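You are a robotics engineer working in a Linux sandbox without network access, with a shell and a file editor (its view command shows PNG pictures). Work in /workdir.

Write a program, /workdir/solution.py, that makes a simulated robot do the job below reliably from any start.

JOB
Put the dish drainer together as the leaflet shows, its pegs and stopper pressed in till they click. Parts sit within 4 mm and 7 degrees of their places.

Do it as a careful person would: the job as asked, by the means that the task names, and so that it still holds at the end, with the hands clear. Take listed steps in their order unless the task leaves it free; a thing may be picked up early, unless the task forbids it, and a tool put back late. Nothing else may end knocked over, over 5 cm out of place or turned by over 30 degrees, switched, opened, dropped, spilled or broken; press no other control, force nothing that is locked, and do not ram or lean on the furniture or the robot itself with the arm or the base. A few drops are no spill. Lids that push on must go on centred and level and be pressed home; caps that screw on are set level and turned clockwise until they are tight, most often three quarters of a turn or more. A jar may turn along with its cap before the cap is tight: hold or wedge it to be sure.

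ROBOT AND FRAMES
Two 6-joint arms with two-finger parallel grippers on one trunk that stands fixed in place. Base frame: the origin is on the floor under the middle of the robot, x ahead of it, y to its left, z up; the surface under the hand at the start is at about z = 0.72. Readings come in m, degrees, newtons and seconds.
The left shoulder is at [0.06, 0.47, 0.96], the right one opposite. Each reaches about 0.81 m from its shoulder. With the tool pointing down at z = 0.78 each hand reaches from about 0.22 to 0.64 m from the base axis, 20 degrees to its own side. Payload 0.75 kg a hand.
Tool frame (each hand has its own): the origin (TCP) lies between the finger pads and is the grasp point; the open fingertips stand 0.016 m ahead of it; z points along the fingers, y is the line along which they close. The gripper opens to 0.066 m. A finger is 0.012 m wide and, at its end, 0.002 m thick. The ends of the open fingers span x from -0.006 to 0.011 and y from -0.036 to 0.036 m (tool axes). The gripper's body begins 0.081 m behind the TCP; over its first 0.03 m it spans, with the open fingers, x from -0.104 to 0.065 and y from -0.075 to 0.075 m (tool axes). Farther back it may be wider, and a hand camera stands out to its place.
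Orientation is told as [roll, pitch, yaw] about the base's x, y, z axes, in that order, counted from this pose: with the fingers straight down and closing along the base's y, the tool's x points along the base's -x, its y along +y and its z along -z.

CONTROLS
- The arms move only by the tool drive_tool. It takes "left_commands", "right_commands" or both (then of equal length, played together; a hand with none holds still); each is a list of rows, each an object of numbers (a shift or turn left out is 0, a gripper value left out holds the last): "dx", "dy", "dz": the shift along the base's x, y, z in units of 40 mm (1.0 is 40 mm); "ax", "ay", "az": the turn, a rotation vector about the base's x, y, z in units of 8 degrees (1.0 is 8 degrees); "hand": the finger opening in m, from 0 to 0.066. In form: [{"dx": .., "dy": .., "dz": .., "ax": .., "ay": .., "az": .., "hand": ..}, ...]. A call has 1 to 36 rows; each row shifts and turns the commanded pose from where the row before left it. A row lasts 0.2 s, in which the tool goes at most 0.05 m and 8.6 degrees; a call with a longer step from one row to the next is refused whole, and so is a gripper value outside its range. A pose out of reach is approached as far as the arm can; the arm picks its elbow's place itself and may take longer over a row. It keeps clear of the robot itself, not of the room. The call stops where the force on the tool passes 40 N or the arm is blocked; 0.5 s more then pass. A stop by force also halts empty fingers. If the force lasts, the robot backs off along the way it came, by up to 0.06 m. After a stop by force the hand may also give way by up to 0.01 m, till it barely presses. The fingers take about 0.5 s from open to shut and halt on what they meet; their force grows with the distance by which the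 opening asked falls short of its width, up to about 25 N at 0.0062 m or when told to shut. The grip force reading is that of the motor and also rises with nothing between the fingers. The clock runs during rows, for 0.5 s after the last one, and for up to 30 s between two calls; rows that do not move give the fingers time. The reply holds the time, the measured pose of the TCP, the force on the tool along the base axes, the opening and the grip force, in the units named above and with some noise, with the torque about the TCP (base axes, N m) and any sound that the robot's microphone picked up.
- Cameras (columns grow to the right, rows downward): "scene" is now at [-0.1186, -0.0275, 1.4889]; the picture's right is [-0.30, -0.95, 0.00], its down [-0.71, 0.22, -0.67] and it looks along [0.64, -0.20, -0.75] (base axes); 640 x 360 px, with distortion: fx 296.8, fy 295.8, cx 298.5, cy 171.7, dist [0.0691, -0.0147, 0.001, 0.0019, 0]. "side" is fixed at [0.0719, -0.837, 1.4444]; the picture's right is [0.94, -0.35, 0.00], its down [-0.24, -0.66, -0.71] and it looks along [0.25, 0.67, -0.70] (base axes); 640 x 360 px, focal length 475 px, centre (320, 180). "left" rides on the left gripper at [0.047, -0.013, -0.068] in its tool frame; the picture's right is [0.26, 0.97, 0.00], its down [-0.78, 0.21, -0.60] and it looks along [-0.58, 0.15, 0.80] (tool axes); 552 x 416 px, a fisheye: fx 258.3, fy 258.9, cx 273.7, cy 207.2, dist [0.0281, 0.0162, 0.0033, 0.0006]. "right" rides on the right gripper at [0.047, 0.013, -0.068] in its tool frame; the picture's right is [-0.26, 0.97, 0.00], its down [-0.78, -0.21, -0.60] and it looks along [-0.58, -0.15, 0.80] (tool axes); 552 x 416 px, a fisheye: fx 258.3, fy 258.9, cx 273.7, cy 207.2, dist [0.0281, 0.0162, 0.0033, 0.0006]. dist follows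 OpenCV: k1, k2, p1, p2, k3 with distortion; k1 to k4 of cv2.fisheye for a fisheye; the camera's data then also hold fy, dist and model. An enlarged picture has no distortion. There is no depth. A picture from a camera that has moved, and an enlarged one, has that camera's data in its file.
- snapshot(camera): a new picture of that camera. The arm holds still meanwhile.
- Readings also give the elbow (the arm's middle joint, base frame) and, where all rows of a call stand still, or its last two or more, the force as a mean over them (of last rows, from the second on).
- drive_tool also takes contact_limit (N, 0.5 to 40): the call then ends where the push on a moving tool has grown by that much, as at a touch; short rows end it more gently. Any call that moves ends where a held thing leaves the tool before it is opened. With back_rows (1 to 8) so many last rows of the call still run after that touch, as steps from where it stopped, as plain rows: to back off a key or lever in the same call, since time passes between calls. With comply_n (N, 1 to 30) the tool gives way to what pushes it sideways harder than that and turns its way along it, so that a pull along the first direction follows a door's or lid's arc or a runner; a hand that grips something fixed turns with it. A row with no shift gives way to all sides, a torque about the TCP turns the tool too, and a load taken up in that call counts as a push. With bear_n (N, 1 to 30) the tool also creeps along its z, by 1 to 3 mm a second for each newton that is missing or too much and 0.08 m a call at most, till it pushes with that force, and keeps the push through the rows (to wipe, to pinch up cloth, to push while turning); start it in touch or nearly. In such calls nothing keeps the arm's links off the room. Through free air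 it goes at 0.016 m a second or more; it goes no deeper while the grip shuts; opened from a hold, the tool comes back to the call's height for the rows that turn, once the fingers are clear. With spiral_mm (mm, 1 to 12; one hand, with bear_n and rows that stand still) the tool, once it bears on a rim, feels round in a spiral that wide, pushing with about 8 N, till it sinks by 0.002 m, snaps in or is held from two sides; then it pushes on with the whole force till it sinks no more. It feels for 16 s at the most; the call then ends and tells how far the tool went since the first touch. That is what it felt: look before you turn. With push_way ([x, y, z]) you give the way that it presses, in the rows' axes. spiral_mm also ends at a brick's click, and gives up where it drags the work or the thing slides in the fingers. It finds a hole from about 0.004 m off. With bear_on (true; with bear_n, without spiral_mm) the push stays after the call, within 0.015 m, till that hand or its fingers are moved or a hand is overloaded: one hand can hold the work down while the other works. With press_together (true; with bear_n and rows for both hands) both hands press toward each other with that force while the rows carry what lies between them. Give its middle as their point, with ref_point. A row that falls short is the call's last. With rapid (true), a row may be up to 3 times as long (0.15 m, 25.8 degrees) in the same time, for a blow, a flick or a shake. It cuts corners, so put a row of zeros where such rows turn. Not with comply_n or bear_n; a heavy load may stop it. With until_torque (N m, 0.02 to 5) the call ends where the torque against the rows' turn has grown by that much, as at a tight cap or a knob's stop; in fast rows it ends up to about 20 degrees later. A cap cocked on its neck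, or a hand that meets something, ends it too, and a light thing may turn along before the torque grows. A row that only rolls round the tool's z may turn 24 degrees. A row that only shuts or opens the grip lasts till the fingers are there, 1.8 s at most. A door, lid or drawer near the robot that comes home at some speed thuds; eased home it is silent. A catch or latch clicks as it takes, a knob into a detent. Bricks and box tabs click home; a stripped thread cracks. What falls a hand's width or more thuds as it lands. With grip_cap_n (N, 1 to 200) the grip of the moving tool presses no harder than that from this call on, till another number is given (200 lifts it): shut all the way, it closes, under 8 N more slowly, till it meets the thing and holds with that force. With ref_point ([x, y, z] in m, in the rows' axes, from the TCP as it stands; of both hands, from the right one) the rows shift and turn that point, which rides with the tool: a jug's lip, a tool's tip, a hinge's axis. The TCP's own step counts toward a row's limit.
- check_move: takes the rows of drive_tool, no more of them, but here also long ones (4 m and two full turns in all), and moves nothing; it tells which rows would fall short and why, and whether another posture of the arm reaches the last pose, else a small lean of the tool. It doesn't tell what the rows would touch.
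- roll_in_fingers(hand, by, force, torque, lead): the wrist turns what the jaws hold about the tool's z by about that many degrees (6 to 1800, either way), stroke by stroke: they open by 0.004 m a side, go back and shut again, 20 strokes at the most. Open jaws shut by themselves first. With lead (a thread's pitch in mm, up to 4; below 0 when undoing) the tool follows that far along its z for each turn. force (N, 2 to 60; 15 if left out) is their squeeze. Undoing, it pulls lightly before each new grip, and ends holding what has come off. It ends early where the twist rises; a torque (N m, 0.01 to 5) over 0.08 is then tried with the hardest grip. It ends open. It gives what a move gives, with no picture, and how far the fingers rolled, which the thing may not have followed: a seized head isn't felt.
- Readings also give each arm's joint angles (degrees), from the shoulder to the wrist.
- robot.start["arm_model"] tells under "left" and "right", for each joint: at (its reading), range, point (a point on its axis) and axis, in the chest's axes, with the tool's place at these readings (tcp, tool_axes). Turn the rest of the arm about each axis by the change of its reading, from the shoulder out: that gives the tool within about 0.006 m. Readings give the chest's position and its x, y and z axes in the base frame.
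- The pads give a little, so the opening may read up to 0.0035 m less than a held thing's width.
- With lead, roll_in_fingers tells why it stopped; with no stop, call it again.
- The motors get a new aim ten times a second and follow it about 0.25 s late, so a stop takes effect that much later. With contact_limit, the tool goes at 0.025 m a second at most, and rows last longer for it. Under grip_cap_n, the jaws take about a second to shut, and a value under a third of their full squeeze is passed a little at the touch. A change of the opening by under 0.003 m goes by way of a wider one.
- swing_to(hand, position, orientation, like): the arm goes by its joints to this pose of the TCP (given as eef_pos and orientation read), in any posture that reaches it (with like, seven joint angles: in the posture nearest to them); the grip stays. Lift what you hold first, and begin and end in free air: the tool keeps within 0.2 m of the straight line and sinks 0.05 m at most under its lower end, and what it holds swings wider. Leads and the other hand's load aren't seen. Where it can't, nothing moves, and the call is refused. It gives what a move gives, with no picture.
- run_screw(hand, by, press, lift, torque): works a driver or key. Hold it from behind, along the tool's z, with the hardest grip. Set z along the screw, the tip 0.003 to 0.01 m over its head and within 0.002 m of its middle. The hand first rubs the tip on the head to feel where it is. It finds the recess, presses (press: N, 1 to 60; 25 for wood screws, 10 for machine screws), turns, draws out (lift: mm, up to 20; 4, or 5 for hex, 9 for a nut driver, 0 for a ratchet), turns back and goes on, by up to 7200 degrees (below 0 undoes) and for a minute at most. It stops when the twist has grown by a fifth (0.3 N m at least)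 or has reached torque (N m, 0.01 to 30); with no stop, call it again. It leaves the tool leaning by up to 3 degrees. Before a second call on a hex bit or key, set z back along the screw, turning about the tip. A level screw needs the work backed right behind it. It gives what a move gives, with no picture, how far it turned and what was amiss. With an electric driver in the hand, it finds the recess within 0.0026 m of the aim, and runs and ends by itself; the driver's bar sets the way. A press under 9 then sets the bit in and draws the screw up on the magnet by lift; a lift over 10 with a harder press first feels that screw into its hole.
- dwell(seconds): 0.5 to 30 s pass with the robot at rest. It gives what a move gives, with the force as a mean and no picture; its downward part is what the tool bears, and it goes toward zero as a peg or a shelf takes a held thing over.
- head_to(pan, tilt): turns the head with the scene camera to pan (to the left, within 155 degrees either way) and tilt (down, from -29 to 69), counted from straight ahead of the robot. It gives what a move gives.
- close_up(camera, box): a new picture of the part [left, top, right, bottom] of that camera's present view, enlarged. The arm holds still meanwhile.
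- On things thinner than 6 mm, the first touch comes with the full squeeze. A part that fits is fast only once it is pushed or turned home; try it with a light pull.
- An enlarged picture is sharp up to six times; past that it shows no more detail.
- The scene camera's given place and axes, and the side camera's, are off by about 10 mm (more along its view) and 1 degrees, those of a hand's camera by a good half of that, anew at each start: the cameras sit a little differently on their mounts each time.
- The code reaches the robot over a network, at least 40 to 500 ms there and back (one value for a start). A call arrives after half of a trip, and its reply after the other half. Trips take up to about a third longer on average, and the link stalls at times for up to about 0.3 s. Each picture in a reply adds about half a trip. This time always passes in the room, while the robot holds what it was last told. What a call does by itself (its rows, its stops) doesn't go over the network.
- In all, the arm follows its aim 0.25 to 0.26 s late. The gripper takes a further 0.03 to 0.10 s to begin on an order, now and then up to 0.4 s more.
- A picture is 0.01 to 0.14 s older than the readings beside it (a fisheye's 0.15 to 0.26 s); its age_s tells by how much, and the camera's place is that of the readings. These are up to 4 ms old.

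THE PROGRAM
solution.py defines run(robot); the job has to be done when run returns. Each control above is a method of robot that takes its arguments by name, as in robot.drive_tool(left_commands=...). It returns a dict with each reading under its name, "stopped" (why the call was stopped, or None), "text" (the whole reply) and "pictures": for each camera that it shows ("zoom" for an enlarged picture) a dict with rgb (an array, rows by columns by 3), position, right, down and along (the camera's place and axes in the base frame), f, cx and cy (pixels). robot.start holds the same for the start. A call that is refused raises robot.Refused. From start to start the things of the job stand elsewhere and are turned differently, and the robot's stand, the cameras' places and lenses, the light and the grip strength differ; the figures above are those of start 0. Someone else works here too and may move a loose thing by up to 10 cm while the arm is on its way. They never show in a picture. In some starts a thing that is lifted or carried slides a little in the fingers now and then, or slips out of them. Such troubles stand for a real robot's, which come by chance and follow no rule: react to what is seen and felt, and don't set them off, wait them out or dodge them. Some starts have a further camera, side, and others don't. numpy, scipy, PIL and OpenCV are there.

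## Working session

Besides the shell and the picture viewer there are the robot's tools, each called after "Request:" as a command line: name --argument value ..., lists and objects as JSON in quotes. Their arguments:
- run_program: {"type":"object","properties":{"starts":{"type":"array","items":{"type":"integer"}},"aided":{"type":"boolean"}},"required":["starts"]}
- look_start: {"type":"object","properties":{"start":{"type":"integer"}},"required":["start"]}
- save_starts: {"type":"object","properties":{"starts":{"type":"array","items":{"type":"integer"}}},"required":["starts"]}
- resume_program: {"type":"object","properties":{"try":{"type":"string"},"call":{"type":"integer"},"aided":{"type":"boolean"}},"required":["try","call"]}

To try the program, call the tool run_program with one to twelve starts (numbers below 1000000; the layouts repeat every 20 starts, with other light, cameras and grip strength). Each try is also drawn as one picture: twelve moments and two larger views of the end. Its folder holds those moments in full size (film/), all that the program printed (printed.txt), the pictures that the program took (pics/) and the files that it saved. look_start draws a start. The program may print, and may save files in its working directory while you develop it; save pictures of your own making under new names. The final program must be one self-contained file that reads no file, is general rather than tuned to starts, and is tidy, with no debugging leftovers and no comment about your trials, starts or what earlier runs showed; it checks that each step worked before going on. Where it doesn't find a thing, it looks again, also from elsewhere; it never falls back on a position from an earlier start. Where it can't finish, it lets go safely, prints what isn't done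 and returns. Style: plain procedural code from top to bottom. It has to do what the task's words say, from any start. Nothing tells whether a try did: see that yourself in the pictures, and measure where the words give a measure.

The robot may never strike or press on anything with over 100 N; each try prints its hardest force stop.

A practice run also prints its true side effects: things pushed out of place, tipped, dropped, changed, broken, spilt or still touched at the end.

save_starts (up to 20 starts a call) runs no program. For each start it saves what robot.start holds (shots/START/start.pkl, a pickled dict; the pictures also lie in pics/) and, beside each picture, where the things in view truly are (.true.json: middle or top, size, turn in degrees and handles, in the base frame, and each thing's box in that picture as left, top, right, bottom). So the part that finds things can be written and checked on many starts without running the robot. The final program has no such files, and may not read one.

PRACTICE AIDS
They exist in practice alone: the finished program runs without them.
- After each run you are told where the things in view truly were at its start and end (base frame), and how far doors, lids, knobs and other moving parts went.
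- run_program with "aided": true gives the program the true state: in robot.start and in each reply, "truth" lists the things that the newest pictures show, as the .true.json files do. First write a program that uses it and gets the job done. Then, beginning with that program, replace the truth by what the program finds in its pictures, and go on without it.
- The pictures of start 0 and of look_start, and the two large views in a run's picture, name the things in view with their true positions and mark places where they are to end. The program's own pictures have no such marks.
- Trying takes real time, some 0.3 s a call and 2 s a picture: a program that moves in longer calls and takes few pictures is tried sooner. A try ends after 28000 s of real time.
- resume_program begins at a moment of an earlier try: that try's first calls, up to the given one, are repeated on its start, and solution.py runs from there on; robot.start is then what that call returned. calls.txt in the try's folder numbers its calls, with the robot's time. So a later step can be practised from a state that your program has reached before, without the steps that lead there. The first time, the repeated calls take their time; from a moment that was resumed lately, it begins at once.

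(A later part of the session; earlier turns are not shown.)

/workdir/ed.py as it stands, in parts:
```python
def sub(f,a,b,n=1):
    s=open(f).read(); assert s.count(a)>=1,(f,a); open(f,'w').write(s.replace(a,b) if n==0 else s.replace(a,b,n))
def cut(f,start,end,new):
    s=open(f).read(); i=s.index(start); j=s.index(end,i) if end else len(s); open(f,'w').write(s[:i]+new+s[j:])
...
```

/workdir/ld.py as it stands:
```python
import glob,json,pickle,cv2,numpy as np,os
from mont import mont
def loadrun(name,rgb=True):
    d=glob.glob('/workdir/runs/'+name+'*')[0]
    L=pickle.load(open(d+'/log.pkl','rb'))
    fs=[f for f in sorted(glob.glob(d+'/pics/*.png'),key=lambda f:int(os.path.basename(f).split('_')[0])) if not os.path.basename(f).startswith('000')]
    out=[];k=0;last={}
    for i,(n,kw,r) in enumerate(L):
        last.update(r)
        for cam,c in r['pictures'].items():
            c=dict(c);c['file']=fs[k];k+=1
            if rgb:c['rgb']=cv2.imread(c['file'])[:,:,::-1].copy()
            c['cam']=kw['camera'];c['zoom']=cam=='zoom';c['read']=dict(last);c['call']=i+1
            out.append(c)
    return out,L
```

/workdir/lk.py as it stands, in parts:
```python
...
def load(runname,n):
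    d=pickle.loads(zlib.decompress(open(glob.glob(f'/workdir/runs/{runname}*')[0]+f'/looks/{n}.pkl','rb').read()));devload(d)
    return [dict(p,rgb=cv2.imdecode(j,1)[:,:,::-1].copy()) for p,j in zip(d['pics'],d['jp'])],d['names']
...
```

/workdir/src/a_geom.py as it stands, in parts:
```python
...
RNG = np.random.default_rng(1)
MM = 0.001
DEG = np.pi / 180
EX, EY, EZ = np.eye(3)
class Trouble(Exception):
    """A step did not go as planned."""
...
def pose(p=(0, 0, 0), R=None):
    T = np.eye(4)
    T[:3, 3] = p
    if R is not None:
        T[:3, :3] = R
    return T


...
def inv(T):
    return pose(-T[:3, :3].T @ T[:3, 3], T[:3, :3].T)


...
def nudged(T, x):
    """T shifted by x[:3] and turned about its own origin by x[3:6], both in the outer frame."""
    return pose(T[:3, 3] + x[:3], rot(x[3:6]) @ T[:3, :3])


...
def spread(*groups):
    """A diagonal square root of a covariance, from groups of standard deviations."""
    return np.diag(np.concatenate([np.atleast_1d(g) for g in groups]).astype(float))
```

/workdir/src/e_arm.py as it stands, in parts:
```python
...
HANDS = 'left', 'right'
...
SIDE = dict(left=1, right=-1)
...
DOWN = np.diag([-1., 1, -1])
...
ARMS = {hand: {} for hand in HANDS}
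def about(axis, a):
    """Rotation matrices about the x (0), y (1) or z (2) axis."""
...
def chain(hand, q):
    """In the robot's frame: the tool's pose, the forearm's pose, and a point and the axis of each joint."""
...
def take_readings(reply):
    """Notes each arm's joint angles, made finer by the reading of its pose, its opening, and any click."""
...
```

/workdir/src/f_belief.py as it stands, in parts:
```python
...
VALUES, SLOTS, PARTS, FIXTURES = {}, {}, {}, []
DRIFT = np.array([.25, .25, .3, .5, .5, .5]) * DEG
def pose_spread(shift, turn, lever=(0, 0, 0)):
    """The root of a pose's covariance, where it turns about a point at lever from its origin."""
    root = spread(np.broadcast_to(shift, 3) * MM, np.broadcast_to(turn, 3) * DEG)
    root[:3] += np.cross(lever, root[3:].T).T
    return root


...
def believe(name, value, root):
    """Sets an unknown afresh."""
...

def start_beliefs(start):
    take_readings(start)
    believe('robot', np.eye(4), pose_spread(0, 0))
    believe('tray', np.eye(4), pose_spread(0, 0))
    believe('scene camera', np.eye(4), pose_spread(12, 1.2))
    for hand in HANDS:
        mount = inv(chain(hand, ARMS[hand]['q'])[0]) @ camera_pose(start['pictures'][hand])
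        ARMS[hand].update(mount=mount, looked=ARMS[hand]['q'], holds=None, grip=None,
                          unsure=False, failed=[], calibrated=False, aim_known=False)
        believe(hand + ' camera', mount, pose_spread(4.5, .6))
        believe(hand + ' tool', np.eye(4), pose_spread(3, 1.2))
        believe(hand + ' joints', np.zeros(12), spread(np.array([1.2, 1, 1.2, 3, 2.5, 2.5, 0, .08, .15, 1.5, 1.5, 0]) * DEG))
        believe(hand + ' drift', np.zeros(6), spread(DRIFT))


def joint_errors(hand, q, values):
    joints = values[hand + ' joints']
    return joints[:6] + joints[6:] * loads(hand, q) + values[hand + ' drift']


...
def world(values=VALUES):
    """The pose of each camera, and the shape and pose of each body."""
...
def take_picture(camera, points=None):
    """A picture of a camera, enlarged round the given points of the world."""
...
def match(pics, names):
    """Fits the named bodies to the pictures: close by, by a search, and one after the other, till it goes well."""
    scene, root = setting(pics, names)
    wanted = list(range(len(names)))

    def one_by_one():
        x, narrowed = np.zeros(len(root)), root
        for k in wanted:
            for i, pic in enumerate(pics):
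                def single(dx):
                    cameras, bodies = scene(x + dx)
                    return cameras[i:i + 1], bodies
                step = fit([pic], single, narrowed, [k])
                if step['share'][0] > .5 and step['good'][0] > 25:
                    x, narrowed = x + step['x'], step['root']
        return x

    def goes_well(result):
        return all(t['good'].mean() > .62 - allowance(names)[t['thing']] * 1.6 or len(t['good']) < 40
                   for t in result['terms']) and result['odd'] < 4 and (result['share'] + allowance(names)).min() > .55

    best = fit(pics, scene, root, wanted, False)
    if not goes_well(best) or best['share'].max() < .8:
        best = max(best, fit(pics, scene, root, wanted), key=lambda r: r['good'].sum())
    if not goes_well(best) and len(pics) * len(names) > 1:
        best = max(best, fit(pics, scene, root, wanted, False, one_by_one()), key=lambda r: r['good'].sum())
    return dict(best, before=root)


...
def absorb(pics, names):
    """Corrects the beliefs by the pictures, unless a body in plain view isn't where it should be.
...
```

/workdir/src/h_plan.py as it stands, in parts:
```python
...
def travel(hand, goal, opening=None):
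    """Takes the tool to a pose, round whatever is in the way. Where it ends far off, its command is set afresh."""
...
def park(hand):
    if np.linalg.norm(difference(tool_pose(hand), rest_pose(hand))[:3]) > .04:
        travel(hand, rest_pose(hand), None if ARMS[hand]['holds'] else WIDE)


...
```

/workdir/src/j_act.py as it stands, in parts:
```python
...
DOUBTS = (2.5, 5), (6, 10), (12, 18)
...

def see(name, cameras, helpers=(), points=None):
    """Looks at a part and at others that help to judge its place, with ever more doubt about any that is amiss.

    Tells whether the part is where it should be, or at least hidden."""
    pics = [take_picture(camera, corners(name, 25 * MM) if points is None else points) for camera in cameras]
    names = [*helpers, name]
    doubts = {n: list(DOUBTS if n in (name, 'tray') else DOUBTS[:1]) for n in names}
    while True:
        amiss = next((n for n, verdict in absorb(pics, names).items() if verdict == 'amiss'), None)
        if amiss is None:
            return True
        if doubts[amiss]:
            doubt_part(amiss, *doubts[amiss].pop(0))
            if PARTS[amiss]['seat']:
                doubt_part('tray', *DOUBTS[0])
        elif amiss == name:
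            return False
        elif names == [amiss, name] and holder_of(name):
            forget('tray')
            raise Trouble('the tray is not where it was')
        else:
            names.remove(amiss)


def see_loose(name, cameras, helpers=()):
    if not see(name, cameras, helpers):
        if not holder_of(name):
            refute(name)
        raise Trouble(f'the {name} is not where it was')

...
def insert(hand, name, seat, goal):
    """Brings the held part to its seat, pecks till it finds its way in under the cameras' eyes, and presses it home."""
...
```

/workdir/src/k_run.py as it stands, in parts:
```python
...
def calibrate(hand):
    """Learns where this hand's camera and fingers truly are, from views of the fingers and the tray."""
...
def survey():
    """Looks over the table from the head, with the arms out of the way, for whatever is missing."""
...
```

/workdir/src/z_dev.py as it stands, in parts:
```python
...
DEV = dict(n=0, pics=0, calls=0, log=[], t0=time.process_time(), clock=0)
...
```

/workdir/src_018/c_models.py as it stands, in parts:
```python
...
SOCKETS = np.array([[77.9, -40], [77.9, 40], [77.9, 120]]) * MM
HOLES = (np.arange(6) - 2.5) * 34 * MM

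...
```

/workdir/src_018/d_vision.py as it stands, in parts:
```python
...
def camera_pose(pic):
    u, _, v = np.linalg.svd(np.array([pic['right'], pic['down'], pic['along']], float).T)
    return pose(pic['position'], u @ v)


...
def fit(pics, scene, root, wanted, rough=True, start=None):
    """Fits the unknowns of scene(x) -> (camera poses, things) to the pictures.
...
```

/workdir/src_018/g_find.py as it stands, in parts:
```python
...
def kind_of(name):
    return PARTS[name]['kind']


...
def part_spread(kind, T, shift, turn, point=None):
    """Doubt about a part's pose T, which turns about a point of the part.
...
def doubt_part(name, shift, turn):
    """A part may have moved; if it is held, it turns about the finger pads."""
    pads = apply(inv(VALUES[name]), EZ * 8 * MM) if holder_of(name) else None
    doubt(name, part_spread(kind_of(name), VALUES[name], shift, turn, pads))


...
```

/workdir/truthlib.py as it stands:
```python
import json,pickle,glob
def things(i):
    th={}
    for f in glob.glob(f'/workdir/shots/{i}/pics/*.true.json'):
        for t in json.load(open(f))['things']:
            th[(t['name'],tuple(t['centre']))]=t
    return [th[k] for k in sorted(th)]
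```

```bash
cd /workdir && cat src/k_run.py src/z_dev.py; cat ed.py dry.py lk.py; nproc
```

```text
# ---------------------------------------------------------------- the job

def calibrate(hand):
    """Learns where this hand's camera and fingers truly are, from views of the fingers and the tray."""
    s = SIDE[hand]
    for x, y, yaw, tilt, opening in ((-.12, .17, 0, 0, 66), (-.1, .12, 40, 20, 40), (-.05, .12, -50, 25, 18)):
        R = about(2, -50 * s * DEG) @ about(1, -tilt * DEG) @ about(2, yaw * s * DEG) @ DOWN
        travel(hand, pose([x, y * s, .17], R), opening * MM)
        pic = take_picture(hand)
        absorb([pic], [hand + ' finger 1', hand + ' finger -1'])
        seen = absorb([pic], ['tray'])['tray'] == 'seen'
    park(hand)
    ARMS[hand]['calibrated'] = seen


def survey():
    """Looks over the table from the head, with the arms out of the way, for whatever is missing."""
    first = not STATE['framed']
    for hand in HANDS:
        if first:
            swing(hand, solve_joints(hand, pose([.33, .6 * SIDE[hand], 1.05], DOWN)))
        else:
            park(hand)
    if first:
        STATE['robot'].head_to(pan=-3 + RNG.uniform(-2, 2), tilt=52)
    pic = survey_picture()
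    if not PARTS['tray']['known']:
        find_tray(pic)
    find_parts(pic, table_spots(), not first)
    STATE['surveyed'] = not missing(*KIT)


def get_ready():
    if not PARTS['tray']['known']:
        survey()
    for hand in HANDS:
        if not ARMS[hand]['calibrated']:
            calibrate(hand)
        if not ARMS[hand]['calibrated']:
            raise Trouble(f"the {hand} hand's camera does not make out the tray")


def look_closer(spot):
    """Searches round a spot with a hand's camera."""
    for hand in sorted(HANDS, key=lambda h: np.linalg.norm(apply(VALUES['robot'], shoulder(h)) - spot)):
        if watch(hand, box(spot + EZ * .02, (.04, .04, .03)), tool_pose(OTHER[hand])):
            return find_parts(take_picture(hand, box(spot + EZ * .04, (.16, .16, .1))), [spot], True)


def look_in_seat(seat):
    """A part that has gone missing may have dropped into its seat."""
    name, T = missing(seat[0])[0], seat_pose(seat)
    last_seen = VALUES.get(name, T)
    believe(name, T, part_spread(seat[0], T, (1.5, 1.5, 3), 3))
    PARTS[name]['known'] = True
    if absorb([take_picture('scene', corners(name, 25 * MM))], [name])[name] != 'seen':
        forget(name)
        VALUES[name] = last_seen


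def take_stock(seat):
    """Makes sure of where the loose parts are. The hands go looking for any that the head does not see."""
    for name in loose_parts('stopper', 'rail', 'cup'):
        if not see(name, ['scene']):
            forget(name)
    if STATE['surveyed'] and loose_parts(seat[0]):
        return
    for hand in HANDS:
        park(hand)
    if missing(seat[0]):
        look_in_seat(seat)
    if missing(*KIT):
        survey()
    last_seen = [place(name)[:3, 3] for name in missing(*KIT) if name in VALUES] or [np.zeros(3)]
    for k, spot in enumerate(sorted(table_spots(), key=lambda spot: np.linalg.norm(spot - last_seen, axis=1).min())[:30]):
        if missing(*KIT) and (k < 5 or not loose_parts(seat[0])):
            look_closer(spot)
    STATE['surveyed'] = True


def advance(seat):
    """Takes the next step towards filling a seat."""
    hand = next((hand for hand in HANDS if ARMS[hand]['holds']), None)
    if hand and seat[0] in ROUND and STATE['snapped']:
        return leave_in_seat(hand, ARMS[hand]['holds'], seat, [hand, 'scene'])
    if not PARTS['tray']['known']:
        return survey()
    if hand is None:
        take_stock(seat)
        for name in loose_parts(seat[0]):
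            if seat[0] not in ROUND and sits_well(name, seat):
                return note_seated(name, seat, place(name))
        return pick_up(*choose_pickup(seat))
    if ARMS[hand]['unsure']:
        return set_aside(hand)
    name, grip = ARMS[hand]['holds'], held_grip(hand)
    goal = seat_station(hand, [grip], name, seat)
    cost, k = best_pose(goal, 0)
    relay = choose_relay(hand, [(0, grip)], name, seat) if cost > RELAY_COST + 3 else dict(cost=np.inf)
    if relay['cost'] < cost:
        return hand_over(hand, relay) if relay['in_air'] else put_down(hand, relay['pose'])
    if cost == np.inf:
        raise Trouble(f'the {hand} hand cannot bring the {name} to its seat')
    insert(hand, name, seat, goal['poses'][k])


def fill(seat):
    for _ in range(8):
        if not part_in(seat):
            advance(seat)
    if not part_in(seat):
        raise Trouble(f'no {seat[0]} gets to its seat')


def recover():
    """After a trouble: notes what the hands still hold, and takes them out of tight places."""
    for hand in HANDS:
        arm = ARMS[hand]
        if arm['holds'] and not is_holding(hand):
            believe(arm['holds'], place(arm['holds']), pose_spread(0, 0))
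            forget(arm['holds'])
            arm['holds'] = None
    for hand in sorted(HANDS, key=lambda h: bool(ARMS[h]['holds'])) if STATE['framed'] else []:
        arm, name = ARMS[hand], ARMS[hand]['holds']
        tight = gap_between(moving_bodies(hand, arm['q'], arm['opening']), obstacles(hand, name)) < 10 * MM
        if not name and arm['grip'] and (tight or not STATE['surveyed']):
            set_fingers(hand, max(arm['opening'], arm['grip']['opening']))
            glide(hand, backed(tool_pose(hand), BACK * .7), 5 * MM)
        elif name and tight and not (kind_of(name) in ROUND and STATE['snapped']):
            glide(hand, raised(tool_pose(hand), lift_height(name)), 3 * MM)
    for hand in HANDS:
        if not ARMS[hand]['holds'] and STATE['framed']:
            park(hand)
    for hand in HANDS:
        if ARMS[hand]['holds'] and ARMS[hand]['unsure']:
            ARMS[hand]['unsure'] = not see(ARMS[hand]['holds'], [hand, 'scene'])


def check_assembly():
    """With the hands clear, looks once more at the parts that no click holds; frees the seat of any that sits badly."""
    for hand in HANDS:
        park(hand)
    for seat in SEATS[::-1]:
        name = part_in(seat)
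        if name and seat[0] in ('hoop', 'cup', 'divider'):
            doubt_part(name, .5, 1)
            if not see(name, ['scene'], landmarks(seat)):
                forget(name)
            elif not sits_well(name, seat):
                believe(name, place(name), part_spread(seat[0], place(name), 2, 3))
                PARTS[name]['seat'] = None


def clear_hand(hand):
    if ARMS[hand]['holds']:
        set_aside(hand)
    park(hand)


def attempt(step, *arguments):
    """Does a step, and tells whether it went without trouble."""
    try:
        step(*arguments)
        return True
    except (Trouble, STATE['robot'].Refused) as trouble:
        print('Trouble:', trouble)
        return False


def persist(times, step, *arguments):
    """Tries a step up to so many times, tidying up after each trouble; tells whether it worked."""
    for _ in range(times):
        if attempt(step, *arguments):
            return True
        if not attempt(recover):
            attempt(recover)
    return False


def assemble():
    """Fills the seats in the leaflet's order, and tells whether all the parts sit well in the end."""
    for _ in range(3):
        if not all(persist(8, fill, seat) for seat in SEATS) or not persist(3, check_assembly):
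            return False
        if all(part_in(seat) for seat in SEATS):
            return True
    return False


def run(robot):
    STATE.update(robot=robot, framed=False, surveyed=False, snapped=False)
    PARTS.update({name: dict(kind=name.split()[0], known=False, seat=None)
                  for name in ['tray'] + [f'{kind} {i + 1}' for kind, count in KIT.items() for i in range(count)]})
    start_beliefs(robot.start)
    if persist(4, get_ready) and assemble():
        print('The dish drainer is put together.')
        return
    for hand in HANDS if STATE['framed'] else []:
        persist(2, clear_hand, hand)
    print('Not done:', ', '.join(f'{kind} {i + 1}' for kind, i in SEATS if not part_in((kind, i))) or 'the last check')


# ---- development hooks
import pickle, time, os, sys, zlib
np.set_printoptions(precision=2, suppress=True, linewidth=220)
DEV = dict(n=0, pics=0, calls=0, log=[], t0=time.process_time(), clock=0)
class Spy:
    def __init__(s, r): s.r = r; s.start = r.start; s.Refused = r.Refused
    def __getattr__(s, n):
        def f(**kw):
            if DEV['clock'] > DEV.get('cap', 1700): raise RuntimeError('time cap')
            r = getattr(s.r, n)(**kw); DEV['calls'] += 1
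            if 'clock' in r: DEV['clock'] = r['clock']
            if 'truth' in r: DEV['truth'] = list({(t['name'], tuple(np.round(t['centre'], 2))): t for t in (DEV.get('truth', []) if n == 'close_up' else []) + r['truth']}.values())
            if r.get('heard') or r.get('stopped'): say(n, 'HEARD', r.get('heard'), 'STOPPED', r.get('stopped'))
            for p in r.get('pictures', {}).values(): DEV['pics'] += 1; p['no'] = DEV['pics']
            DEV['log'].append((n, kw, {k: v for k, v in r.items() if k != 'pictures'}))
            return r
        return f
def say(*a): print(f"[{DEV['calls']} {DEV['clock']:.0f}s]", *a, flush=True)
def devstate():
    return dict(V=dict(VALUES), S=dict(SLOTS), P=PARTS, F=[([k for k in HOLDERS if HOLDERS[k] is s][0], T) for s, T in FIXTURES], A=ARMS,
                ST={k: v for k, v in STATE.items() if k not in ('robot', 'survey', 'first survey')})
def devload(d):
    for a, b in ((VALUES, d['V']), (SLOTS, d['S']), (PARTS, d['P']), (ARMS, d['A'])): a.clear(); a.update(b)
    STATE.update(d['ST']); FIXTURES[:] = [(HOLDERS[k], T) for k, T in d['F']]
def meta(p): return {k: v for k, v in p.items() if k not in ('rgb', 'smooth') and not isinstance(k, tuple)}
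def keep_look(n, pics, names):
    if DEV.get('save', True):
        os.makedirs('looks', exist_ok=True)
        jp = [cv2.imencode('.jpg', np.ascontiguousarray(p['rgb'][:, :, ::-1]), [1, 96, cv2.IMWRITE_JPEG_SAMPLING_FACTOR, cv2.IMWRITE_JPEG_SAMPLING_FACTOR_444])[1] for p in pics]
        open(f"looks/{n}.pkl", 'wb').write(zlib.compress(pickle.dumps(dict(devstate(), pics=[meta(p) for p in pics], jp=jp, names=names, truth=DEV.get('truth'))), 1))
_survey_picture = survey_picture
def survey_picture():
    p = _survey_picture(); DEV['s'] = DEV.get('s', 0) + 1; keep_look(f"s{DEV['s']}", [p], []); say('survey', DEV['s']); return p
_absorb, _match, _follow = absorb, match, follow
def match(pics, names):
    r = _match(pics, names); DEV['res'].append((names, r)); return r
def absorb(pics, names, *a, **k):
    DEV['n'] += 1; DEV['res'] = []; t0 = time.process_time()
    if pics[0]['rgb'].shape[1] < 900: keep_look(DEV['n'], pics, names)
    before = {h: tool_pose(h) for h in HANDS}
    out = _absorb(pics, names, *a, **k)
    n, r = DEV['res'][0]
    s = ' '.join(f"{pics[t['view']]['camera'][0]}:{n[t['thing']].replace(' ','')}={t['good'].sum()}/{len(t['good'])}" for t in r['terms'])
    d = ' '.join(f"{h[0]}{np.linalg.norm(x[:3]) / MM:.1f}mm/{np.linalg.norm(x[3:]) / DEG:.2f}" for h in HANDS for x in [difference(tool_pose(h), before[h])] if any(p['camera'] == h for p in pics))
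    say(f"L{DEV['n']}", s, f"odd {r['odd']:.1f}", d, ' '.join(f'{k}:{v.upper()}' for k, v in out.items() if v != 'seen'), f'{time.process_time() - t0:.1f}s')
    DEV['log'].append(('look', DEV['n'], {h: (ARMS[h]['q'], joint_errors(h, ARMS[h]['q'], VALUES), tool_pose(h)) for h in HANDS}))
    DEV['res'] = []
    return out
def follow(hand, path, *a, **k):
    q0 = ARMS[hand]['q']; out = _follow(hand, path, *a, **k)
    DEV['log'].append(('follow', hand, (q0, np.array(path), ARMS[hand]['q'], np.zeros((2, 6)))))
    return out
def wrap(fn, before=None, after=None):
    f = globals()[fn]
    def g(*a, **k):
        if before: say(*before(*a, **k))
        out = f(*a, **k)
        if after and after(out, *a, **k): say(*after(out, *a, **k))
        return out
    globals()[fn] = g
def fitline():
    h = next((h for h in HANDS if ARMS[h]['holds']), None); seat = DEV.get('seat')
    if not h or not seat: return ''
    n = ARMS[h]['holds']; m = misfit(n, seat) / MM
    return f"{m.round(1).ravel()} tilt {(place(n)[:2, 2] / DEG).round(1)}" if abs(m[:, :2]).max() < 30 else ''
def last_force(h): return next(r for n, _, r in DEV['log'][::-1] if n == 'drive_tool')[h + '_contact_force']
def _adv(seat): DEV['seat'] = seat; return '=====', seat
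wrap('advance', _adv)
wrap('choose_pickup', None, lambda o, seat: ('PICK', o[0], o[1], 'cost %.1f' % STATE['cost'], o[2]['point'] / MM, 'z', (place(o[1]) @ o[3] @ o[2]['T'])[:3, 2], 'at', place(o[1])[:3, 3] / MM, 'axis', place(o[1])[:3, 2]))
wrap('set_fingers', None, lambda o, h, w: ('fingers', h, round(w / MM), '->', round(ARMS[h]['opening'] / MM, 1)))
wrap('peck', None, lambda o, h, st, goal, *a, **k: ('PECK' if ARMS[h]['holds'] and (st - goal)[2, 3] > 12 * MM else 'peck', fitline() or (inv(goal) @ tool_pose(h))[:3, 3] / MM))
wrap('swing', lambda h, q: ('SWING', h, difference(chain(h, ARMS[h]['q'])[0], chain(h, q)[0]) / np.repeat([MM, DEG], 3), ARMS[h]['aim_known']))
wrap('steady_slant', None, lambda o, *a: ('slant', o))
wrap('push', None, lambda o, h, goal, f: ('push', f, fitline(), last_force(h)))
wrap('see_held', None, lambda o, *a, **k: ('held', fitline()))
wrap('hand_over', lambda h, r: ('HANDOVER', h, round(r['cost'], 1), r['grip']['point'] / MM))
wrap('put_down', lambda h, T: ('PUTDOWN', h, T[:3, 3] / MM, T[:3, 2]))
wrap('insert', lambda h, n, seat, G: ('INSERT', h, n, 'z', (G @ inv(VALUES[n]))[:3, 2], 'q', (joints_for(h, G @ inv(VALUES[n])) / DEG).round(0)))
wrap('survey', None, lambda o: ('surveyed; missing', [n for n, p in PARTS.items() if not p['known']]))
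wrap('look_closer', lambda s: ('LOOKCLOSER', s))
wrap('set_aside', lambda h: ('SETASIDE', h))
wrap('draw_tray_nearer', lambda h: ('DRAW', h, VALUES['tray'][:2, 3] / MM))
wrap('leave_in_seat', None, lambda o, h, n, seat, c: ('SEATED', n, (misfit(n, seat) / MM).round(1).ravel(), 'tilt', (place(n)[:2, 2] / DEG).round(1), 'tray', (VALUES['tray'][:2, 3] / MM).round(1), round(rotvec(VALUES['tray'][:3, :3])[2] / DEG, 1)))
wrap('find_path', None, lambda o, *a: ('path', len(o)) if len(o) > 4 else ())
wrap('recover', lambda: ('RECOVER',))
wrap('check_assembly', lambda: ('CHECK',))
def assemble():
    bad = 0
    for seat in SEATS:
        if not all(bearers(seat)): continue
        if not persist(4, fill, seat):
            print('GAVE UP', seat); bad += 1
            for hand in HANDS: persist(2, clear_hand, hand)
            if bad > 1 or any(ARMS[h]['holds'] for h in HANDS): return False
    return persist(2, check_assembly) and all(part_in(seat) for seat in SEATS)
_say = say; LINES = []
def say(*a):
    LINES.append(f"[{DEV['calls']} {DEV['clock']:.0f}s] " + ' '.join(str(x) for x in a)); DEV['out'].write(LINES[-1] + '\n'); DEV['out'].flush()
DEV['out'] = sys.stdout
_print = print
def print(*a, **k):
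    if DEV['out'] is not sys.stdout: say('PRINT', *a)
    _print(*([f"[{DEV['calls']} {DEV['clock']:.0f}s]"] if DEV['out'] is not sys.stdout else []), *a, **k)
_run = run
def run(robot):
    DEV['out'] = open('out.txt', 'w')
    try: _run(Spy(robot))
    except Exception:
        import traceback; print(traceback.format_exc()[-900:])
    finally:
        open('log.pkl', 'wb').write(zlib.compress(pickle.dumps([(n, a, {k: v for k, v in b.items() if k != 'text'} if isinstance(b, dict) else b) for n, a, b in DEV['log']]))); print('cpu', round(time.process_time() - DEV['t0']))
def sub(f,a,b,n=1):
    s=open(f).read(); assert s.count(a)>=1,(f,a); open(f,'w').write(s.replace(a,b) if n==0 else s.replace(a,b,n))
def cut(f,start,end,new):
    s=open(f).read(); i=s.index(start); j=s.index(end,i) if end else len(s); open(f,'w').write(s[:i]+new+s[j:])
import glob
A,B,C,D,E,F,G,H,I,J,K,Z=[(glob.glob(f'/workdir/src/{c}_*.py') or [None])[0] for c in 'abcdefghijkz']
# python dry.py layouts... : whole program against an ideal robot, to catch logic and planning errors
from simstart import *
import simstart,io,contextlib
G=vars(simstart)
class Mock:
    class Refused(Exception): pass
    def __init__(s):
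        s.q={h:ARMS[h]['q'].copy() for h in HANDS};s.cmd={h:chain(h,s.q[h]+lead(h,s.q[h],0))[0] for h in HANDS};s.w={h:.066 for h in HANDS};s.t=0;s.start={}
        for h in HANDS: ARMS[h].update(aim=s.cmd[h].copy(),aim_known=True)
    def reply(s,heard=None):
        r=dict(stopped=None,heard=heard,clock=s.t)
        for h in HANDS:
            T=chain(h,s.q[h])[0];R=T[:3,:3]@DOWN;q=s.q[h].copy();q[[0,3,5]]*=-SIDE[h]
            r.update({h+'_eef_pos':T[:3,3],h+'_orientation':np.degrees([np.arctan2(R[2,1],R[2,2]),-np.arcsin(R[2,0]),np.arctan2(R[1,0],R[0,0])]),h+'_joint angles':np.degrees(np.insert(q,2,0)),h+'_gripper_width':s.w[h],h+'_contact_force':0})
        return r
    def drive_tool(s,**kw):
        (k,rows),=kw.items();h=k.split('_')[0];heard=None;s.t+=.2*len(rows)+1
        for r in rows:
            d=np.array([r.get(a,0) for a in('dx','dy','dz','ax','ay','az')])*np.r_[[.04]*3,[8*DEG]*3]
            s.cmd[h]=nudged(s.cmd[h],d);a=solve_joints(h,s.cmd[h])
            if abs(a-s.q[h]).max()>.5: say('!!JUMP',h,(a/DEG).round(),(s.q[h]/DEG).round())
            s.q[h]=np.clip(s.q[h],a-lead(h,a,1),a-lead(h,a,-1))
            if 'hand' in r: s.w[h]=r['hand'] if r['hand'] else ARMS[h]['grip']['width']-.001
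        ARMS[h]['q']=s.q[h]
        n,seat=ARMS[h]['holds'],DEV.get('seat')
        if n and seat and kind_of(n)==seat[0]:
            m=misfit(n,seat)
            if abs(m[:,:2]).max()<.02 and m[:,2].max()<DEPTHS[seat[0]]-.001 and 'hand' not in rows[0]:
                s.q[h]=joints_for(h,tool_over(n,seat,max(0,m[:,2].mean())));heard='snap' if seat[0] in ROUND and m[0,2]<0 else None
        cl=obstacles(h,n,'tray') ;g=gap_between(moving_bodies(h,s.q[h],s.w[h])[2:4],cl)
        if g<.002: say('!!NEAR',h,round(g*1000,1))
        return s.reply(heard)
    def swing_to(s,**k): raise s.Refused('swing')
def dry(i):
    if os.path.exists(f'worlds/{i}.pkl'): devload(pickle.load(open(f'worlds/{i}.pkl','rb')))
    else: offline(i);PARTS['tray']=dict(kind='tray',known=True,seat=None)
    STATE.update(framed=True,surveyed=True,snapped=False)
    for h in HANDS: ARMS[h].update(failed=[],holds=None,grip=None,unsure=False,calibrated=True,opening=.066)
    for v in REFUTED.values(): v.clear()
    DEV.update(calls=0,pics=0,clock=0,log=[],out=open(f'/tmp/dry{i}.txt','w'));STATE['robot']=Spy(Mock())
    def tp(c,p=None): DEV['pics']+=1
    def sv():
        for h in HANDS: park(h)
        for p in PARTS.values(): p['known']=True
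        STATE['surveyed']=True
    G.update(take_picture=tp,absorb=lambda p,n:dict.fromkeys(n,'seen'),survey=sv)
    t0=time.time();o=io.StringIO()
    with contextlib.redirect_stdout(o): ok=assemble()
    L=open(f'/tmp/dry{i}.txt').read()
    _p(i,ok,DEV['calls'],'calls',DEV['pics'],'pics',round(DEV['clock']),'s; cpu',round(time.time()-t0),{k:L.count(k) for k in('HANDOVER','PUTDOWN','JUMP','NEAR','DRAW') if k in L},o.getvalue().replace('\n','; ')[:600],flush=True)
_p=G['_print']
for i in sys.argv[1:]: dry(int(i))
# python lk.py RUN n1 n2 ... : redo logged looks and draw them
from dev import *
import zlib
def run(r): pass
use(*[f[4] for f in sorted(glob.glob('src/[a-y]_*.py'))],'z')
DEV['save']=False
def load(runname,n):
    d=pickle.loads(zlib.decompress(open(glob.glob(f'/workdir/runs/{runname}*')[0]+f'/looks/{n}.pkl','rb').read()));devload(d)
    return [dict(p,rgb=cv2.imdecode(j,1)[:,:,::-1].copy()) for p,j in zip(d['pics'],d['jp'])],d['names']
def redo(runname,n,W=640):
    pics,names=load(runname,n);DEV['n']=n-1;keep=[]
    global _match
    m0=_match
    def m(p,nm): r=m0(p,nm);keep.append(r);return r
    _match=m;absorb(pics,names);_match=m0
    ims=[]
    for p in pics:
        s=min(W/p['rgb'].shape[1],W*.75/p['rgb'].shape[0]) if p['rgb'].shape[1]<900 else 1
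        im=draw(p,keep[0]['terms'],s);cv2.putText(im,f"{n} {p['camera']}",(3,14),0,.5,(0,255,255),1);ims.append(im)
    return ims
if __name__=='__main__':
    ims=[i for n in sys.argv[2:] for i in redo(sys.argv[1],int(n))]
    show(ims,min(3,len(ims)))
2
```

```bash
cd /workdir && cp -r src src_023 && ls runs | tail -14; cat dev.py | head -60; cat simstart.py | head -60; ls worlds shots | head -50
```

```text
022_start223
022_start227
023_start240
023_start241
023_start242
023_start243
023_start247
023_start248
023_start249
023_start250
023_start252
023_start254
023_start256
023_start259
import glob,sys,time
import numpy as np
np.set_printoptions(precision=2,suppress=True,linewidth=200)
from ld import *
import truthlib
def use(*names):
    g=sys._getframe(1).f_globals
    for n in names:
        f=glob.glob(f'/workdir/src/{n}_*.py')[0]; exec(compile(open(f).read(),f,'exec'),g)
def draw(pic,terms,s=1):
    im=cv2.resize(np.ascontiguousarray(pic['rgb'][:,:,::-1]),None,fx=s,fy=s,interpolation=cv2.INTER_CUBIC)
    for t in terms:
        if t['pic'] is pic:
            for i,u in enumerate(t['uv']):
                g=t['good'][i] if 'good' in t else True
                if 'miss' in t: u=u+t['normal'][i]*(t['offset'][i]-t['miss'][i])
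                cv2.circle(im,tuple(np.round(((u+.5)*s-.5)*4).astype(int).tolist()),3,(0,255,0) if g else (0,0,255),-1,cv2.LINE_AA,2)
    return im
def show(ims,cols=2,scale=1): mont(ims,cols,'/workdir/pics/a.png',scale)
# offline world from truth, for planner tests
from dev import *
def run(r): pass
use(*[f[4] for f in sorted(glob.glob('src/[a-y]_*.py'))],'z')
KIND={'bamboo rail':('rail',12),'plate hoop':('hoop',49),'glass peg':('peg',62),'cup divider':('divider',56),'cutlery cup':('cup',47.5),'drain stopper':('stopper',14.4)}
def offline(i):
    s=pickle.load(open(f'shots/{i}/start.pkl','rb'));th=truthlib.things(i)
    for d in (VALUES,SLOTS,PARTS,STATE): d.clear()
    FIXTURES.clear();start_beliefs(s);STATE['head']=camera_pose(s['pictures']['scene'])
    B=np.add([t['centre'] for t in th if t['name']=='cup divider'][0],[.05,.245,0]);B[2]=.73
    VALUES['robot']=pose(-B)
    for h in HANDS: ARMS[h]['q']=joints_for(h,rest_pose(h))
    for t in th:
        if t['name'] in KIND:
            k,z=KIND[t['name']];n=f"{k} {sum(p['kind']==k for p in PARTS.values())+1}"
            R=about(2,t['yaw']*DEG+(np.pi/2 if k in('rail','divider','cup') else 0))
            if t['tilt']>20: R=R@about(0,t['tilt']*DEG)
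            T=pose(t['centre']-B,R)@pose([0,0,-z*MM]);PARTS[n]=dict(kind=k,known=True,seat=None);believe(n,T,pose_spread(1,1))
            if k in HOLDERS: FIXTURES.append((HOLDERS[k],T))
    return B
shots:
0
1
10
11
12
13
14
15
16
17
18
19
2
220
222
227
236
3
4
5
6
7
8
9

worlds:
0.pkl
1.pkl
10.pkl
12.pkl
14.pkl
16.pkl
19.pkl
2.pkl
3.pkl
7.pkl
8.pkl
9.pkl
```

```bash
cd /workdir && grep -n -E "rail|PRINT" runs/023*240/out.txt | head -50 | cut -c1-220
```

```text
20:[31 76s] L15 s:rail1=307/333 odd 0.4   0.1s
21:[32 76s] L16 s:rail2=298/304 odd 0.0   0.1s
44:[58 129s] ===== ('rail', 0)
46:[60 129s] L25 s:rail1=301/327 odd 0.6   0.1s
47:[61 129s] L26 s:rail2=138/141 odd 0.2   0.1s
48:[61 129s] PICK right rail 2 cost 1.4 [ 0.   30.   13.21] z [-0.17 -0.01 -0.99] at [  86.96 -289.22    1.34] axis [-0.  0.  1.]
49:[65 145s] L27 r:rail2=255/261 s:divider1=113/117 s:peg3=119/127 s:rail2=264/272 odd 1.7 r5.3mm/0.61  0.3s
50:[67 148s] L28 r:rail2=204/249 odd 0.5 r0.2mm/0.05  0.1s
52:[69 151s] L29 r:rail2=187/245 odd 1.2 r1.1mm/0.24  0.3s
54:[72 156s] L30 r:rail2=209/217 odd 0.9 r0.2mm/0.04  0.1s
56:[72 156s] ===== ('rail', 0)
57:[72 156s] INSERT right rail 2 z [ 0.01  0.18 -0.98] q [ 52.  40.  90.   6.  43. 133.]
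59:[78 174s] L31 r:tray=199/278 r:rail2=162/216 s:tray=248/283 s:rail2=219/223 l:tray=198/218 l:rail2=292/297 odd 2.6 l2.0mm/0.27 r2.8mm/0.86  0.5s
63:[82 178s] L32 r:tray=168/259 r:rail2=159/215 s:tray=193/258 s:rail2=210/230 l:tray=118/206 l:rail2=278/296 odd 1.5 l0.7mm/0.14 r0.2mm/0.15  0.6s
68:[88 190s] L33 r:tray=192/240 r:rail2=182/219 s:tray=200/271 s:rail2=206/234 l:tray=75/203 l:rail2=279/296 odd 1.9 l0.4mm/0.05 r0.3mm/0.11  0.4s
74:[96 204s] L34 r:tray=120/271 r:rail2=185/218 s:tray=178/223 s:rail2=125/138 l:tray=123/216 l:rail2=160/167 odd 1.2 l0.2mm/0.04 r0.5mm/0.12  0.4s
77:[101 209s] L35 r:tray=202/350 r:rail2=235/258 s:tray=255/326 s:rail2=180/192 l:tray=132/224 l:rail2=215/225 odd 1.1 l0.1mm/0.03 r0.4mm/0.11  0.4s
78:[101 209s] SEATED rail 2 [-0.4 -0.2  0.3 -0.3 -0.2 -0.5] tilt [0.2 0.2] tray [ 0.3 -0. ] 0.0
79:[101 209s] ===== ('rail', 1)
81:[103 209s] L37 s:rail1=308/338 odd 0.5   0.1s
82:[103 209s] PICK left rail 1 cost 2.7 [ 0.   15.   14.64] z [-0.09 -0.5  -0.86] at [-182.28  234.52    1.36] axis [0.04 0.   1.  ]
83:[106 216s] L38 l:hoop4=48/49 l:rail1=17/264 s:hoop4=39/40 s:rail2=55/62 s:rail1=6/271 odd 1.1 l1.7mm/0.58 hoop 4:HIDDEN rail 2:HIDDEN rail 1:AMISS 1.5s
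84:[106 216s] L39 l:hoop4=46/52 l:rail1=91/228 s:hoop4=38/39 s:rail2=55/62 s:rail1=20/304 odd 2.8 l0.0mm/0.00 hoop 4:HIDDEN rail 2:HIDDEN rail 1:AMISS 1.2s
85:[106 216s] L40 l:hoop4=47/49 l:rail1=95/191 s:hoop4=38/40 s:rail2=55/62 s:rail1=26/212 odd 2.2 l0.0mm/0.00 hoop 4:HIDDEN rail 2:HIDDEN rail 1:AMISS 1.1s
86:[106 216s] L41 l:hoop4=47/52 l:rail1=131/131 s:hoop4=40/43 s:rail2=55/62 s:rail1=207/271 odd 4.6 l2.9mm/0.48  1.2s
87:[106 216s] PRINT Trouble: there is no room to take the rail 1 this way
89:[108 234s] ===== ('rail', 1)
91:[110 234s] L43 s:rail1=273/350 odd 1.3   0.2s
92:[110 234s] PICK left rail 1 cost 2.0 [ 0.   30.   13.93] z [ 0.04  0.33 -0.94] at [-124.63  236.32    1.59] axis [-0.    0.01  1.  ]
93:[113 242s] L44 l:hoop4=77/89 l:rail2=142/142 l:rail1=161/222 s:hoop4=60/71 s:rail1=211/262 odd 2.8 l4.7mm/0.73  0.8s
94:[115 246s] L45 l:rail1=162/221 odd 0.8 l0.8mm/0.16  0.2s
96:[117 249s] L46 l:rail1=165/218 odd 0.7 l0.8mm/0.16  0.3s
98:[120 254s] L47 l:rail1=145/198 odd 0.2 l0.2mm/0.06  0.3s
100:[120 254s] ===== ('rail', 1)
101:[120 254s] INSERT left rail 1 z [-0.   -0.34 -0.94] q [ -46.   58.   54.  -15.   53. -132.]
102:[126 272s] L48 l:tray=117/168 l:rail1=149/198 s:tray=280/350 s:rail1=224/266 r:tray=197/350 r:rail1=257/345 odd 2.7 l0.8mm/0.30 r1.5mm/0.31  1.1s
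106:[130 277s] L49 l:tray=118/164 l:rail1=141/198 s:tray=271/350 s:rail1=230/266 r:tray=204/350 r:rail1=248/345 odd 1.4 l0.3mm/0.15 r0.1mm/0.05  1.1s
112:[138 290s] L50 l:tray=132/191 l:rail1=140/196 s:tray=265/350 s:rail1=170/213 r:tray=194/350 r:rail1=249/344 odd 2.6 l0.5mm/0.06 r0.2mm/0.02  1.0s
118:[146 300s] L51 l:tray=127/172 l:rail1=133/195 s:tray=276/350 s:rail1=157/209 r:tray=204/350 r:rail1=246/342 odd 2.2 l0.1mm/0.06 r0.2mm/0.02  0.9s
122:[151 308s] L52 l:tray=109/158 l:rail1=122/194 s:tray=278/350 s:rail1=211/265 r:tray=218/350 r:rail1=254/341 odd 2.3 l0.4mm/0.29 r0.1mm/0.02  0.9s
129:[160 323s] L53 l:tray=110/156 l:rail1=138/193 s:tray=266/350 s:rail1=212/260 r:tray=196/350 r:rail1=253/341 odd 2.3 l0.5mm/0.09 r0.1mm/0.02  1.0s
131:[160 323s] PRINT Trouble: the left arm cannot reach there
133:[162 332s] ===== ('rail', 1)
135:[166 345s] L54 l:rail1=139/193 s:rail1=136/201 odd 0.7 l1.1mm/0.42  0.4s
137:[171 354s] L55 l:rail1=159/220 s:rail1=188/263 odd 0.7 l0.6mm/0.17  0.3s
138:[171 354s] ===== ('rail', 1)
140:[173 354s] L57 s:rail1=190/264 odd 0.3   0.2s
141:[173 354s] PICK right rail 1 cost 1.1 [ 0.   15.   13.93] z [ 0.01  0.34 -0.94] at [-150.67  186.     -0.25] axis [-0.01  0.    1.  ]
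142:[177 370s] L58 r:rail2=87/91 r:hoop4=74/124 r:rail1=193/228 s:rail2=16/16 s:hoop4=154/192 s:rail1=202/251 odd 2.4 r4.1mm/0.57  1.6s
143:[179 374s] L59 r:rail1=276/312 odd 1.0 r1.1mm/0.20  0.1s
```

```bash
cd /workdir && cat > /tmp/e1.py <<'EOF'
import sys; sys.path.insert(0,'/workdir')
from ed import *
sub(F,"""    best = fit(pics, scene, root, wanted, False)
    if not goes_well(best) or best['share'].max() < .8:
        best = max(best, fit(pics, scene, root, wanted), key=lambda r: r['good'].sum())
""","""    best = max((fit(pics, scene, root, wanted, rough) for rough in (False, True)), key=lambda r: r['good'].sum())
""")
sub(F,'"""Fits the named bodies to the pictures: close by, by a search, and one after the other, till it goes well."""',
 '"""Fits the named bodies to the pictures: close by, by a search and, unless that goes well, one after the other."""')
cut(F,"def start_beliefs(start):","def joint_errors",'''def doubt_hand(hand):
    """Sets the beliefs about an arm and its camera to what is known of them at the start."""
    errors = np.array([1.2, 1, 1.2, 3, 2.5, 2.5, 0, .08, .15, 1.5, 1.5, 0]) * DEG
    believe(hand + ' camera', ARMS[hand]['mount'], pose_spread(5.5, .6))
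    believe(hand + ' tool', np.eye(4), pose_spread(3, 1.2))
    believe(hand + ' joints', np.zeros(12), spread(errors))
    believe(hand + ' drift', np.zeros(6), spread(DRIFT))


def start_beliefs(start):
    take_readings(start)
    believe('robot', np.eye(4), pose_spread(0, 0))
    believe('tray', np.eye(4), pose_spread(0, 0))
    believe('scene camera', np.eye(4), pose_spread(12, 1.2))
    for hand in HANDS:
        mount = inv(chain(hand, ARMS[hand]['q'])[0]) @ camera_pose(start['pictures'][hand])
        ARMS[hand].update(mount=mount, looked=ARMS[hand]['q'], holds=None, grip=None,
                          unsure=False, failed=[], calibrated=False, aim_known=False)
        doubt_hand(hand)


''')
cut(K,"def calibrate(hand):","def survey():",'''def calibrate(hand):
    """Learns where this hand's camera and fingers truly are, from views of the fingers and the tray."""
    s, verdicts = SIDE[hand], []
    doubt_hand(hand)
    for x, y, yaw, tilt, opening in ((-.12, .17, 0, 0, 66), (-.1, .12, 40, 20, 40), (-.05, .12, -50, 25, 18)):
        R = about(2, (RNG.uniform(-4, 4) - 50 * s) * DEG) @ about(1, -tilt * DEG) @ about(2, yaw * s * DEG) @ DOWN
        travel(hand, pose([x, y * s, .17], R), opening * MM)
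        pic = take_picture(hand)
        for names in [hand + ' finger 1', hand + ' finger -1'], ['tray']:
            verdicts += absorb([pic], names).values()
    park(hand)
    ARMS[hand]['calibrated'] = verdicts.count('seen') >= len(verdicts) - 1 and verdicts[-1] == 'seen'


''')
sub(K,"""            raise Trouble(f"the {hand} hand's camera does not make out the tray")""","""            raise Trouble(f"the {hand} hand's camera does not make out its fingers and the tray")""")
sub(J,'''def see(name, cameras, helpers=(), points=None):''','''def holes_off(pic, name):
    """A rail looks much the same a hole or two farther along; tells by how many holes its belief is off."""
    cameras, bodies = world()
    body, T = bodies.pop(name)

    def merit(k):
        U = T @ pose(EY * k * PITCH)
        result = fit([pic], lambda x: ([cameras[pic['camera']]], [(body, nudged(U, x)), *bodies.values()]),
                     part_spread('rail', U, 1, .7), [0], False)
        return 2 * result['good'][0] - result['seen'][0] + 15 * (k == 0)

    return max(range(-3, 4), key=merit)


def see(name, cameras, helpers=(), points=None):''')
sub(J,"""        if amiss is None:
            return True
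        if doubts[amiss]:""","""        if amiss is None:
            break
        if doubts[amiss]:""")
sub(J,"""            names.remove(amiss)

""","""            names.remove(amiss)
    k = kind_of(name) == 'rail' and 'scene' in cameras and holes_off(pics[cameras.index('scene')], name)
    if k:
        VALUES[name] = VALUES[name] @ pose(EY * k * PITCH)
        doubt_part(name, *DOUBTS[0])
    return not k or absorb(pics, names)[name] != 'amiss'

""")
sub(C,"HOLES = (np.arange(6) - 2.5) * 34 * MM","PITCH = 34 * MM\nHOLES = (np.arange(6) - 2.5) * PITCH")
EOF
python /tmp/e1.py && cat > /tmp/t_holes.py <<'EOF'
import sys; sys.path.insert(0,'/workdir')
from lk import *
import lk,re
G=vars(lk)
for r in sys.argv[1:]:
    d=glob.glob(f'/workdir/runs/{r}*')[0]; out=[]
    for line in open(d+'/out.txt'):
        m=re.search(r'\] L(\d+) ',line)
        if m and 's:rail' in line and 'AMISS' not in line and os.path.exists(f'{d}/looks/{m[1]}.pkl'):
            pics,names=load(r,int(m[1]))
            if not names[-1].startswith('rail') or PARTS[names[-1]]['seat'] or (len(names)>1 and names[0].startswith('rail') and False): continue
            DEV['out']=open('/dev/null','w'); absorb(pics,names); t0=time.time()
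            k=holes_off([p for p in pics if p['camera']=='scene'][0],names[-1]); out.append(f"{m[1]}:{k}")
            if len(out)>24: break
    G['_print'](r,' '.join(out),round(time.time()-t0,2),flush=True)
EOF
(python /tmp/t_holes.py 023_start240 023_start242 023_start243 023_start247 023_start248 023_start249 & python /tmp/t_holes.py 023_start241 023_start250 023_start252 023_start254 023_start256 023_start259; wait)
```

```text
023_start240 15:0 16:0 25:0 26:0 27:0 31:0 32:0 33:0 34:0 35:0 37:0 41:-3 43:-1 44:-1 48:-1 49:-1 50:-1 51:-1 52:-1 53:-1 54:-1 55:-1 57:-1 58:-1 62:-1 0.31
023_start241 15:0 16:0 23:0 24:0 34:0 35:0 41:0 42:0 48:0 49:0 52:0 56:0 57:0 58:0 59:0 61:0 66:-2 73:-2 74:-2 75:-2 76:-2 77:-2 78:-2 79:-2 80:-2 0.31
023_start250 15:0 16:0 32:0 33:0 34:0 38:0 39:0 40:0 41:0 42:0 44:0 45:0 49:0 50:0 51:0 52:0 1.26
023_start242 15:0 16:0 19:0 20:0 23:0 24:0 27:0 28:0 31:0 32:0 33:0 37:0 38:0 39:0 40:0 42:0 44:0 48:0 49:0 50:0 51:0 1.02
023_start243 15:0 16:0 25:0 26:0 27:0 31:0 32:0 33:0 34:0 36:0 37:0 41:0 42:0 44:0 45:0 50:0 51:0 52:0 53:0 1.2
023_start252 15:0 16:0 26:0 27:0 28:0 32:0 33:0 34:0 35:0 36:0 37:0 39:0 40:0 44:0 45:0 47:0 48:0 52:0 53:0 54:0 55:0 1.37
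023_start247 15:0 16:0 26:0 27:0 36:0 37:0 46:0 47:0 48:0 52:0 53:0 54:0 55:0 57:0 58:0 62:0 63:0 64:0 65:0 1.31
023_start254 15:0 16:0 25:0 26:0 27:0 31:0 32:0 33:0 34:0 35:0 36:0 38:0 39:0 44:0 45:0 47:0 48:0 52:0 53:0 55:0 56:0 62:0 63:0 65:0 66:0 0.25
023_start248 15:0 16:0 25:0 26:0 27:0 31:0 32:0 33:0 34:0 36:0 37:0 41:0 42:0 43:0 44:0 1.12
023_start256 15:0 16:0 33:0 34:0 43:0 44:0 52:0 53:0 62:0 63:0 66:0 70:0 71:0 72:0 73:0 75:0 77:0 81:0 82:0 83:0 84:0 1.04
023_start249 15:0 16:0 25:0 26:0 27:0 31:0 32:0 33:0 34:0 36:0 37:0 41:0 42:0 43:0 44:0 45:0 46:0 47:0 1.15
023_start259 15:0 16:0 26:0 27:0 28:0 35:0 37:0 38:0 45:0 46:0 47:0 48:0 49:0 50:0 51:0 52:0 53:0 54:0 55:0 56:0 57:0 58:0 60:0 61:0 69:0 0.2
```

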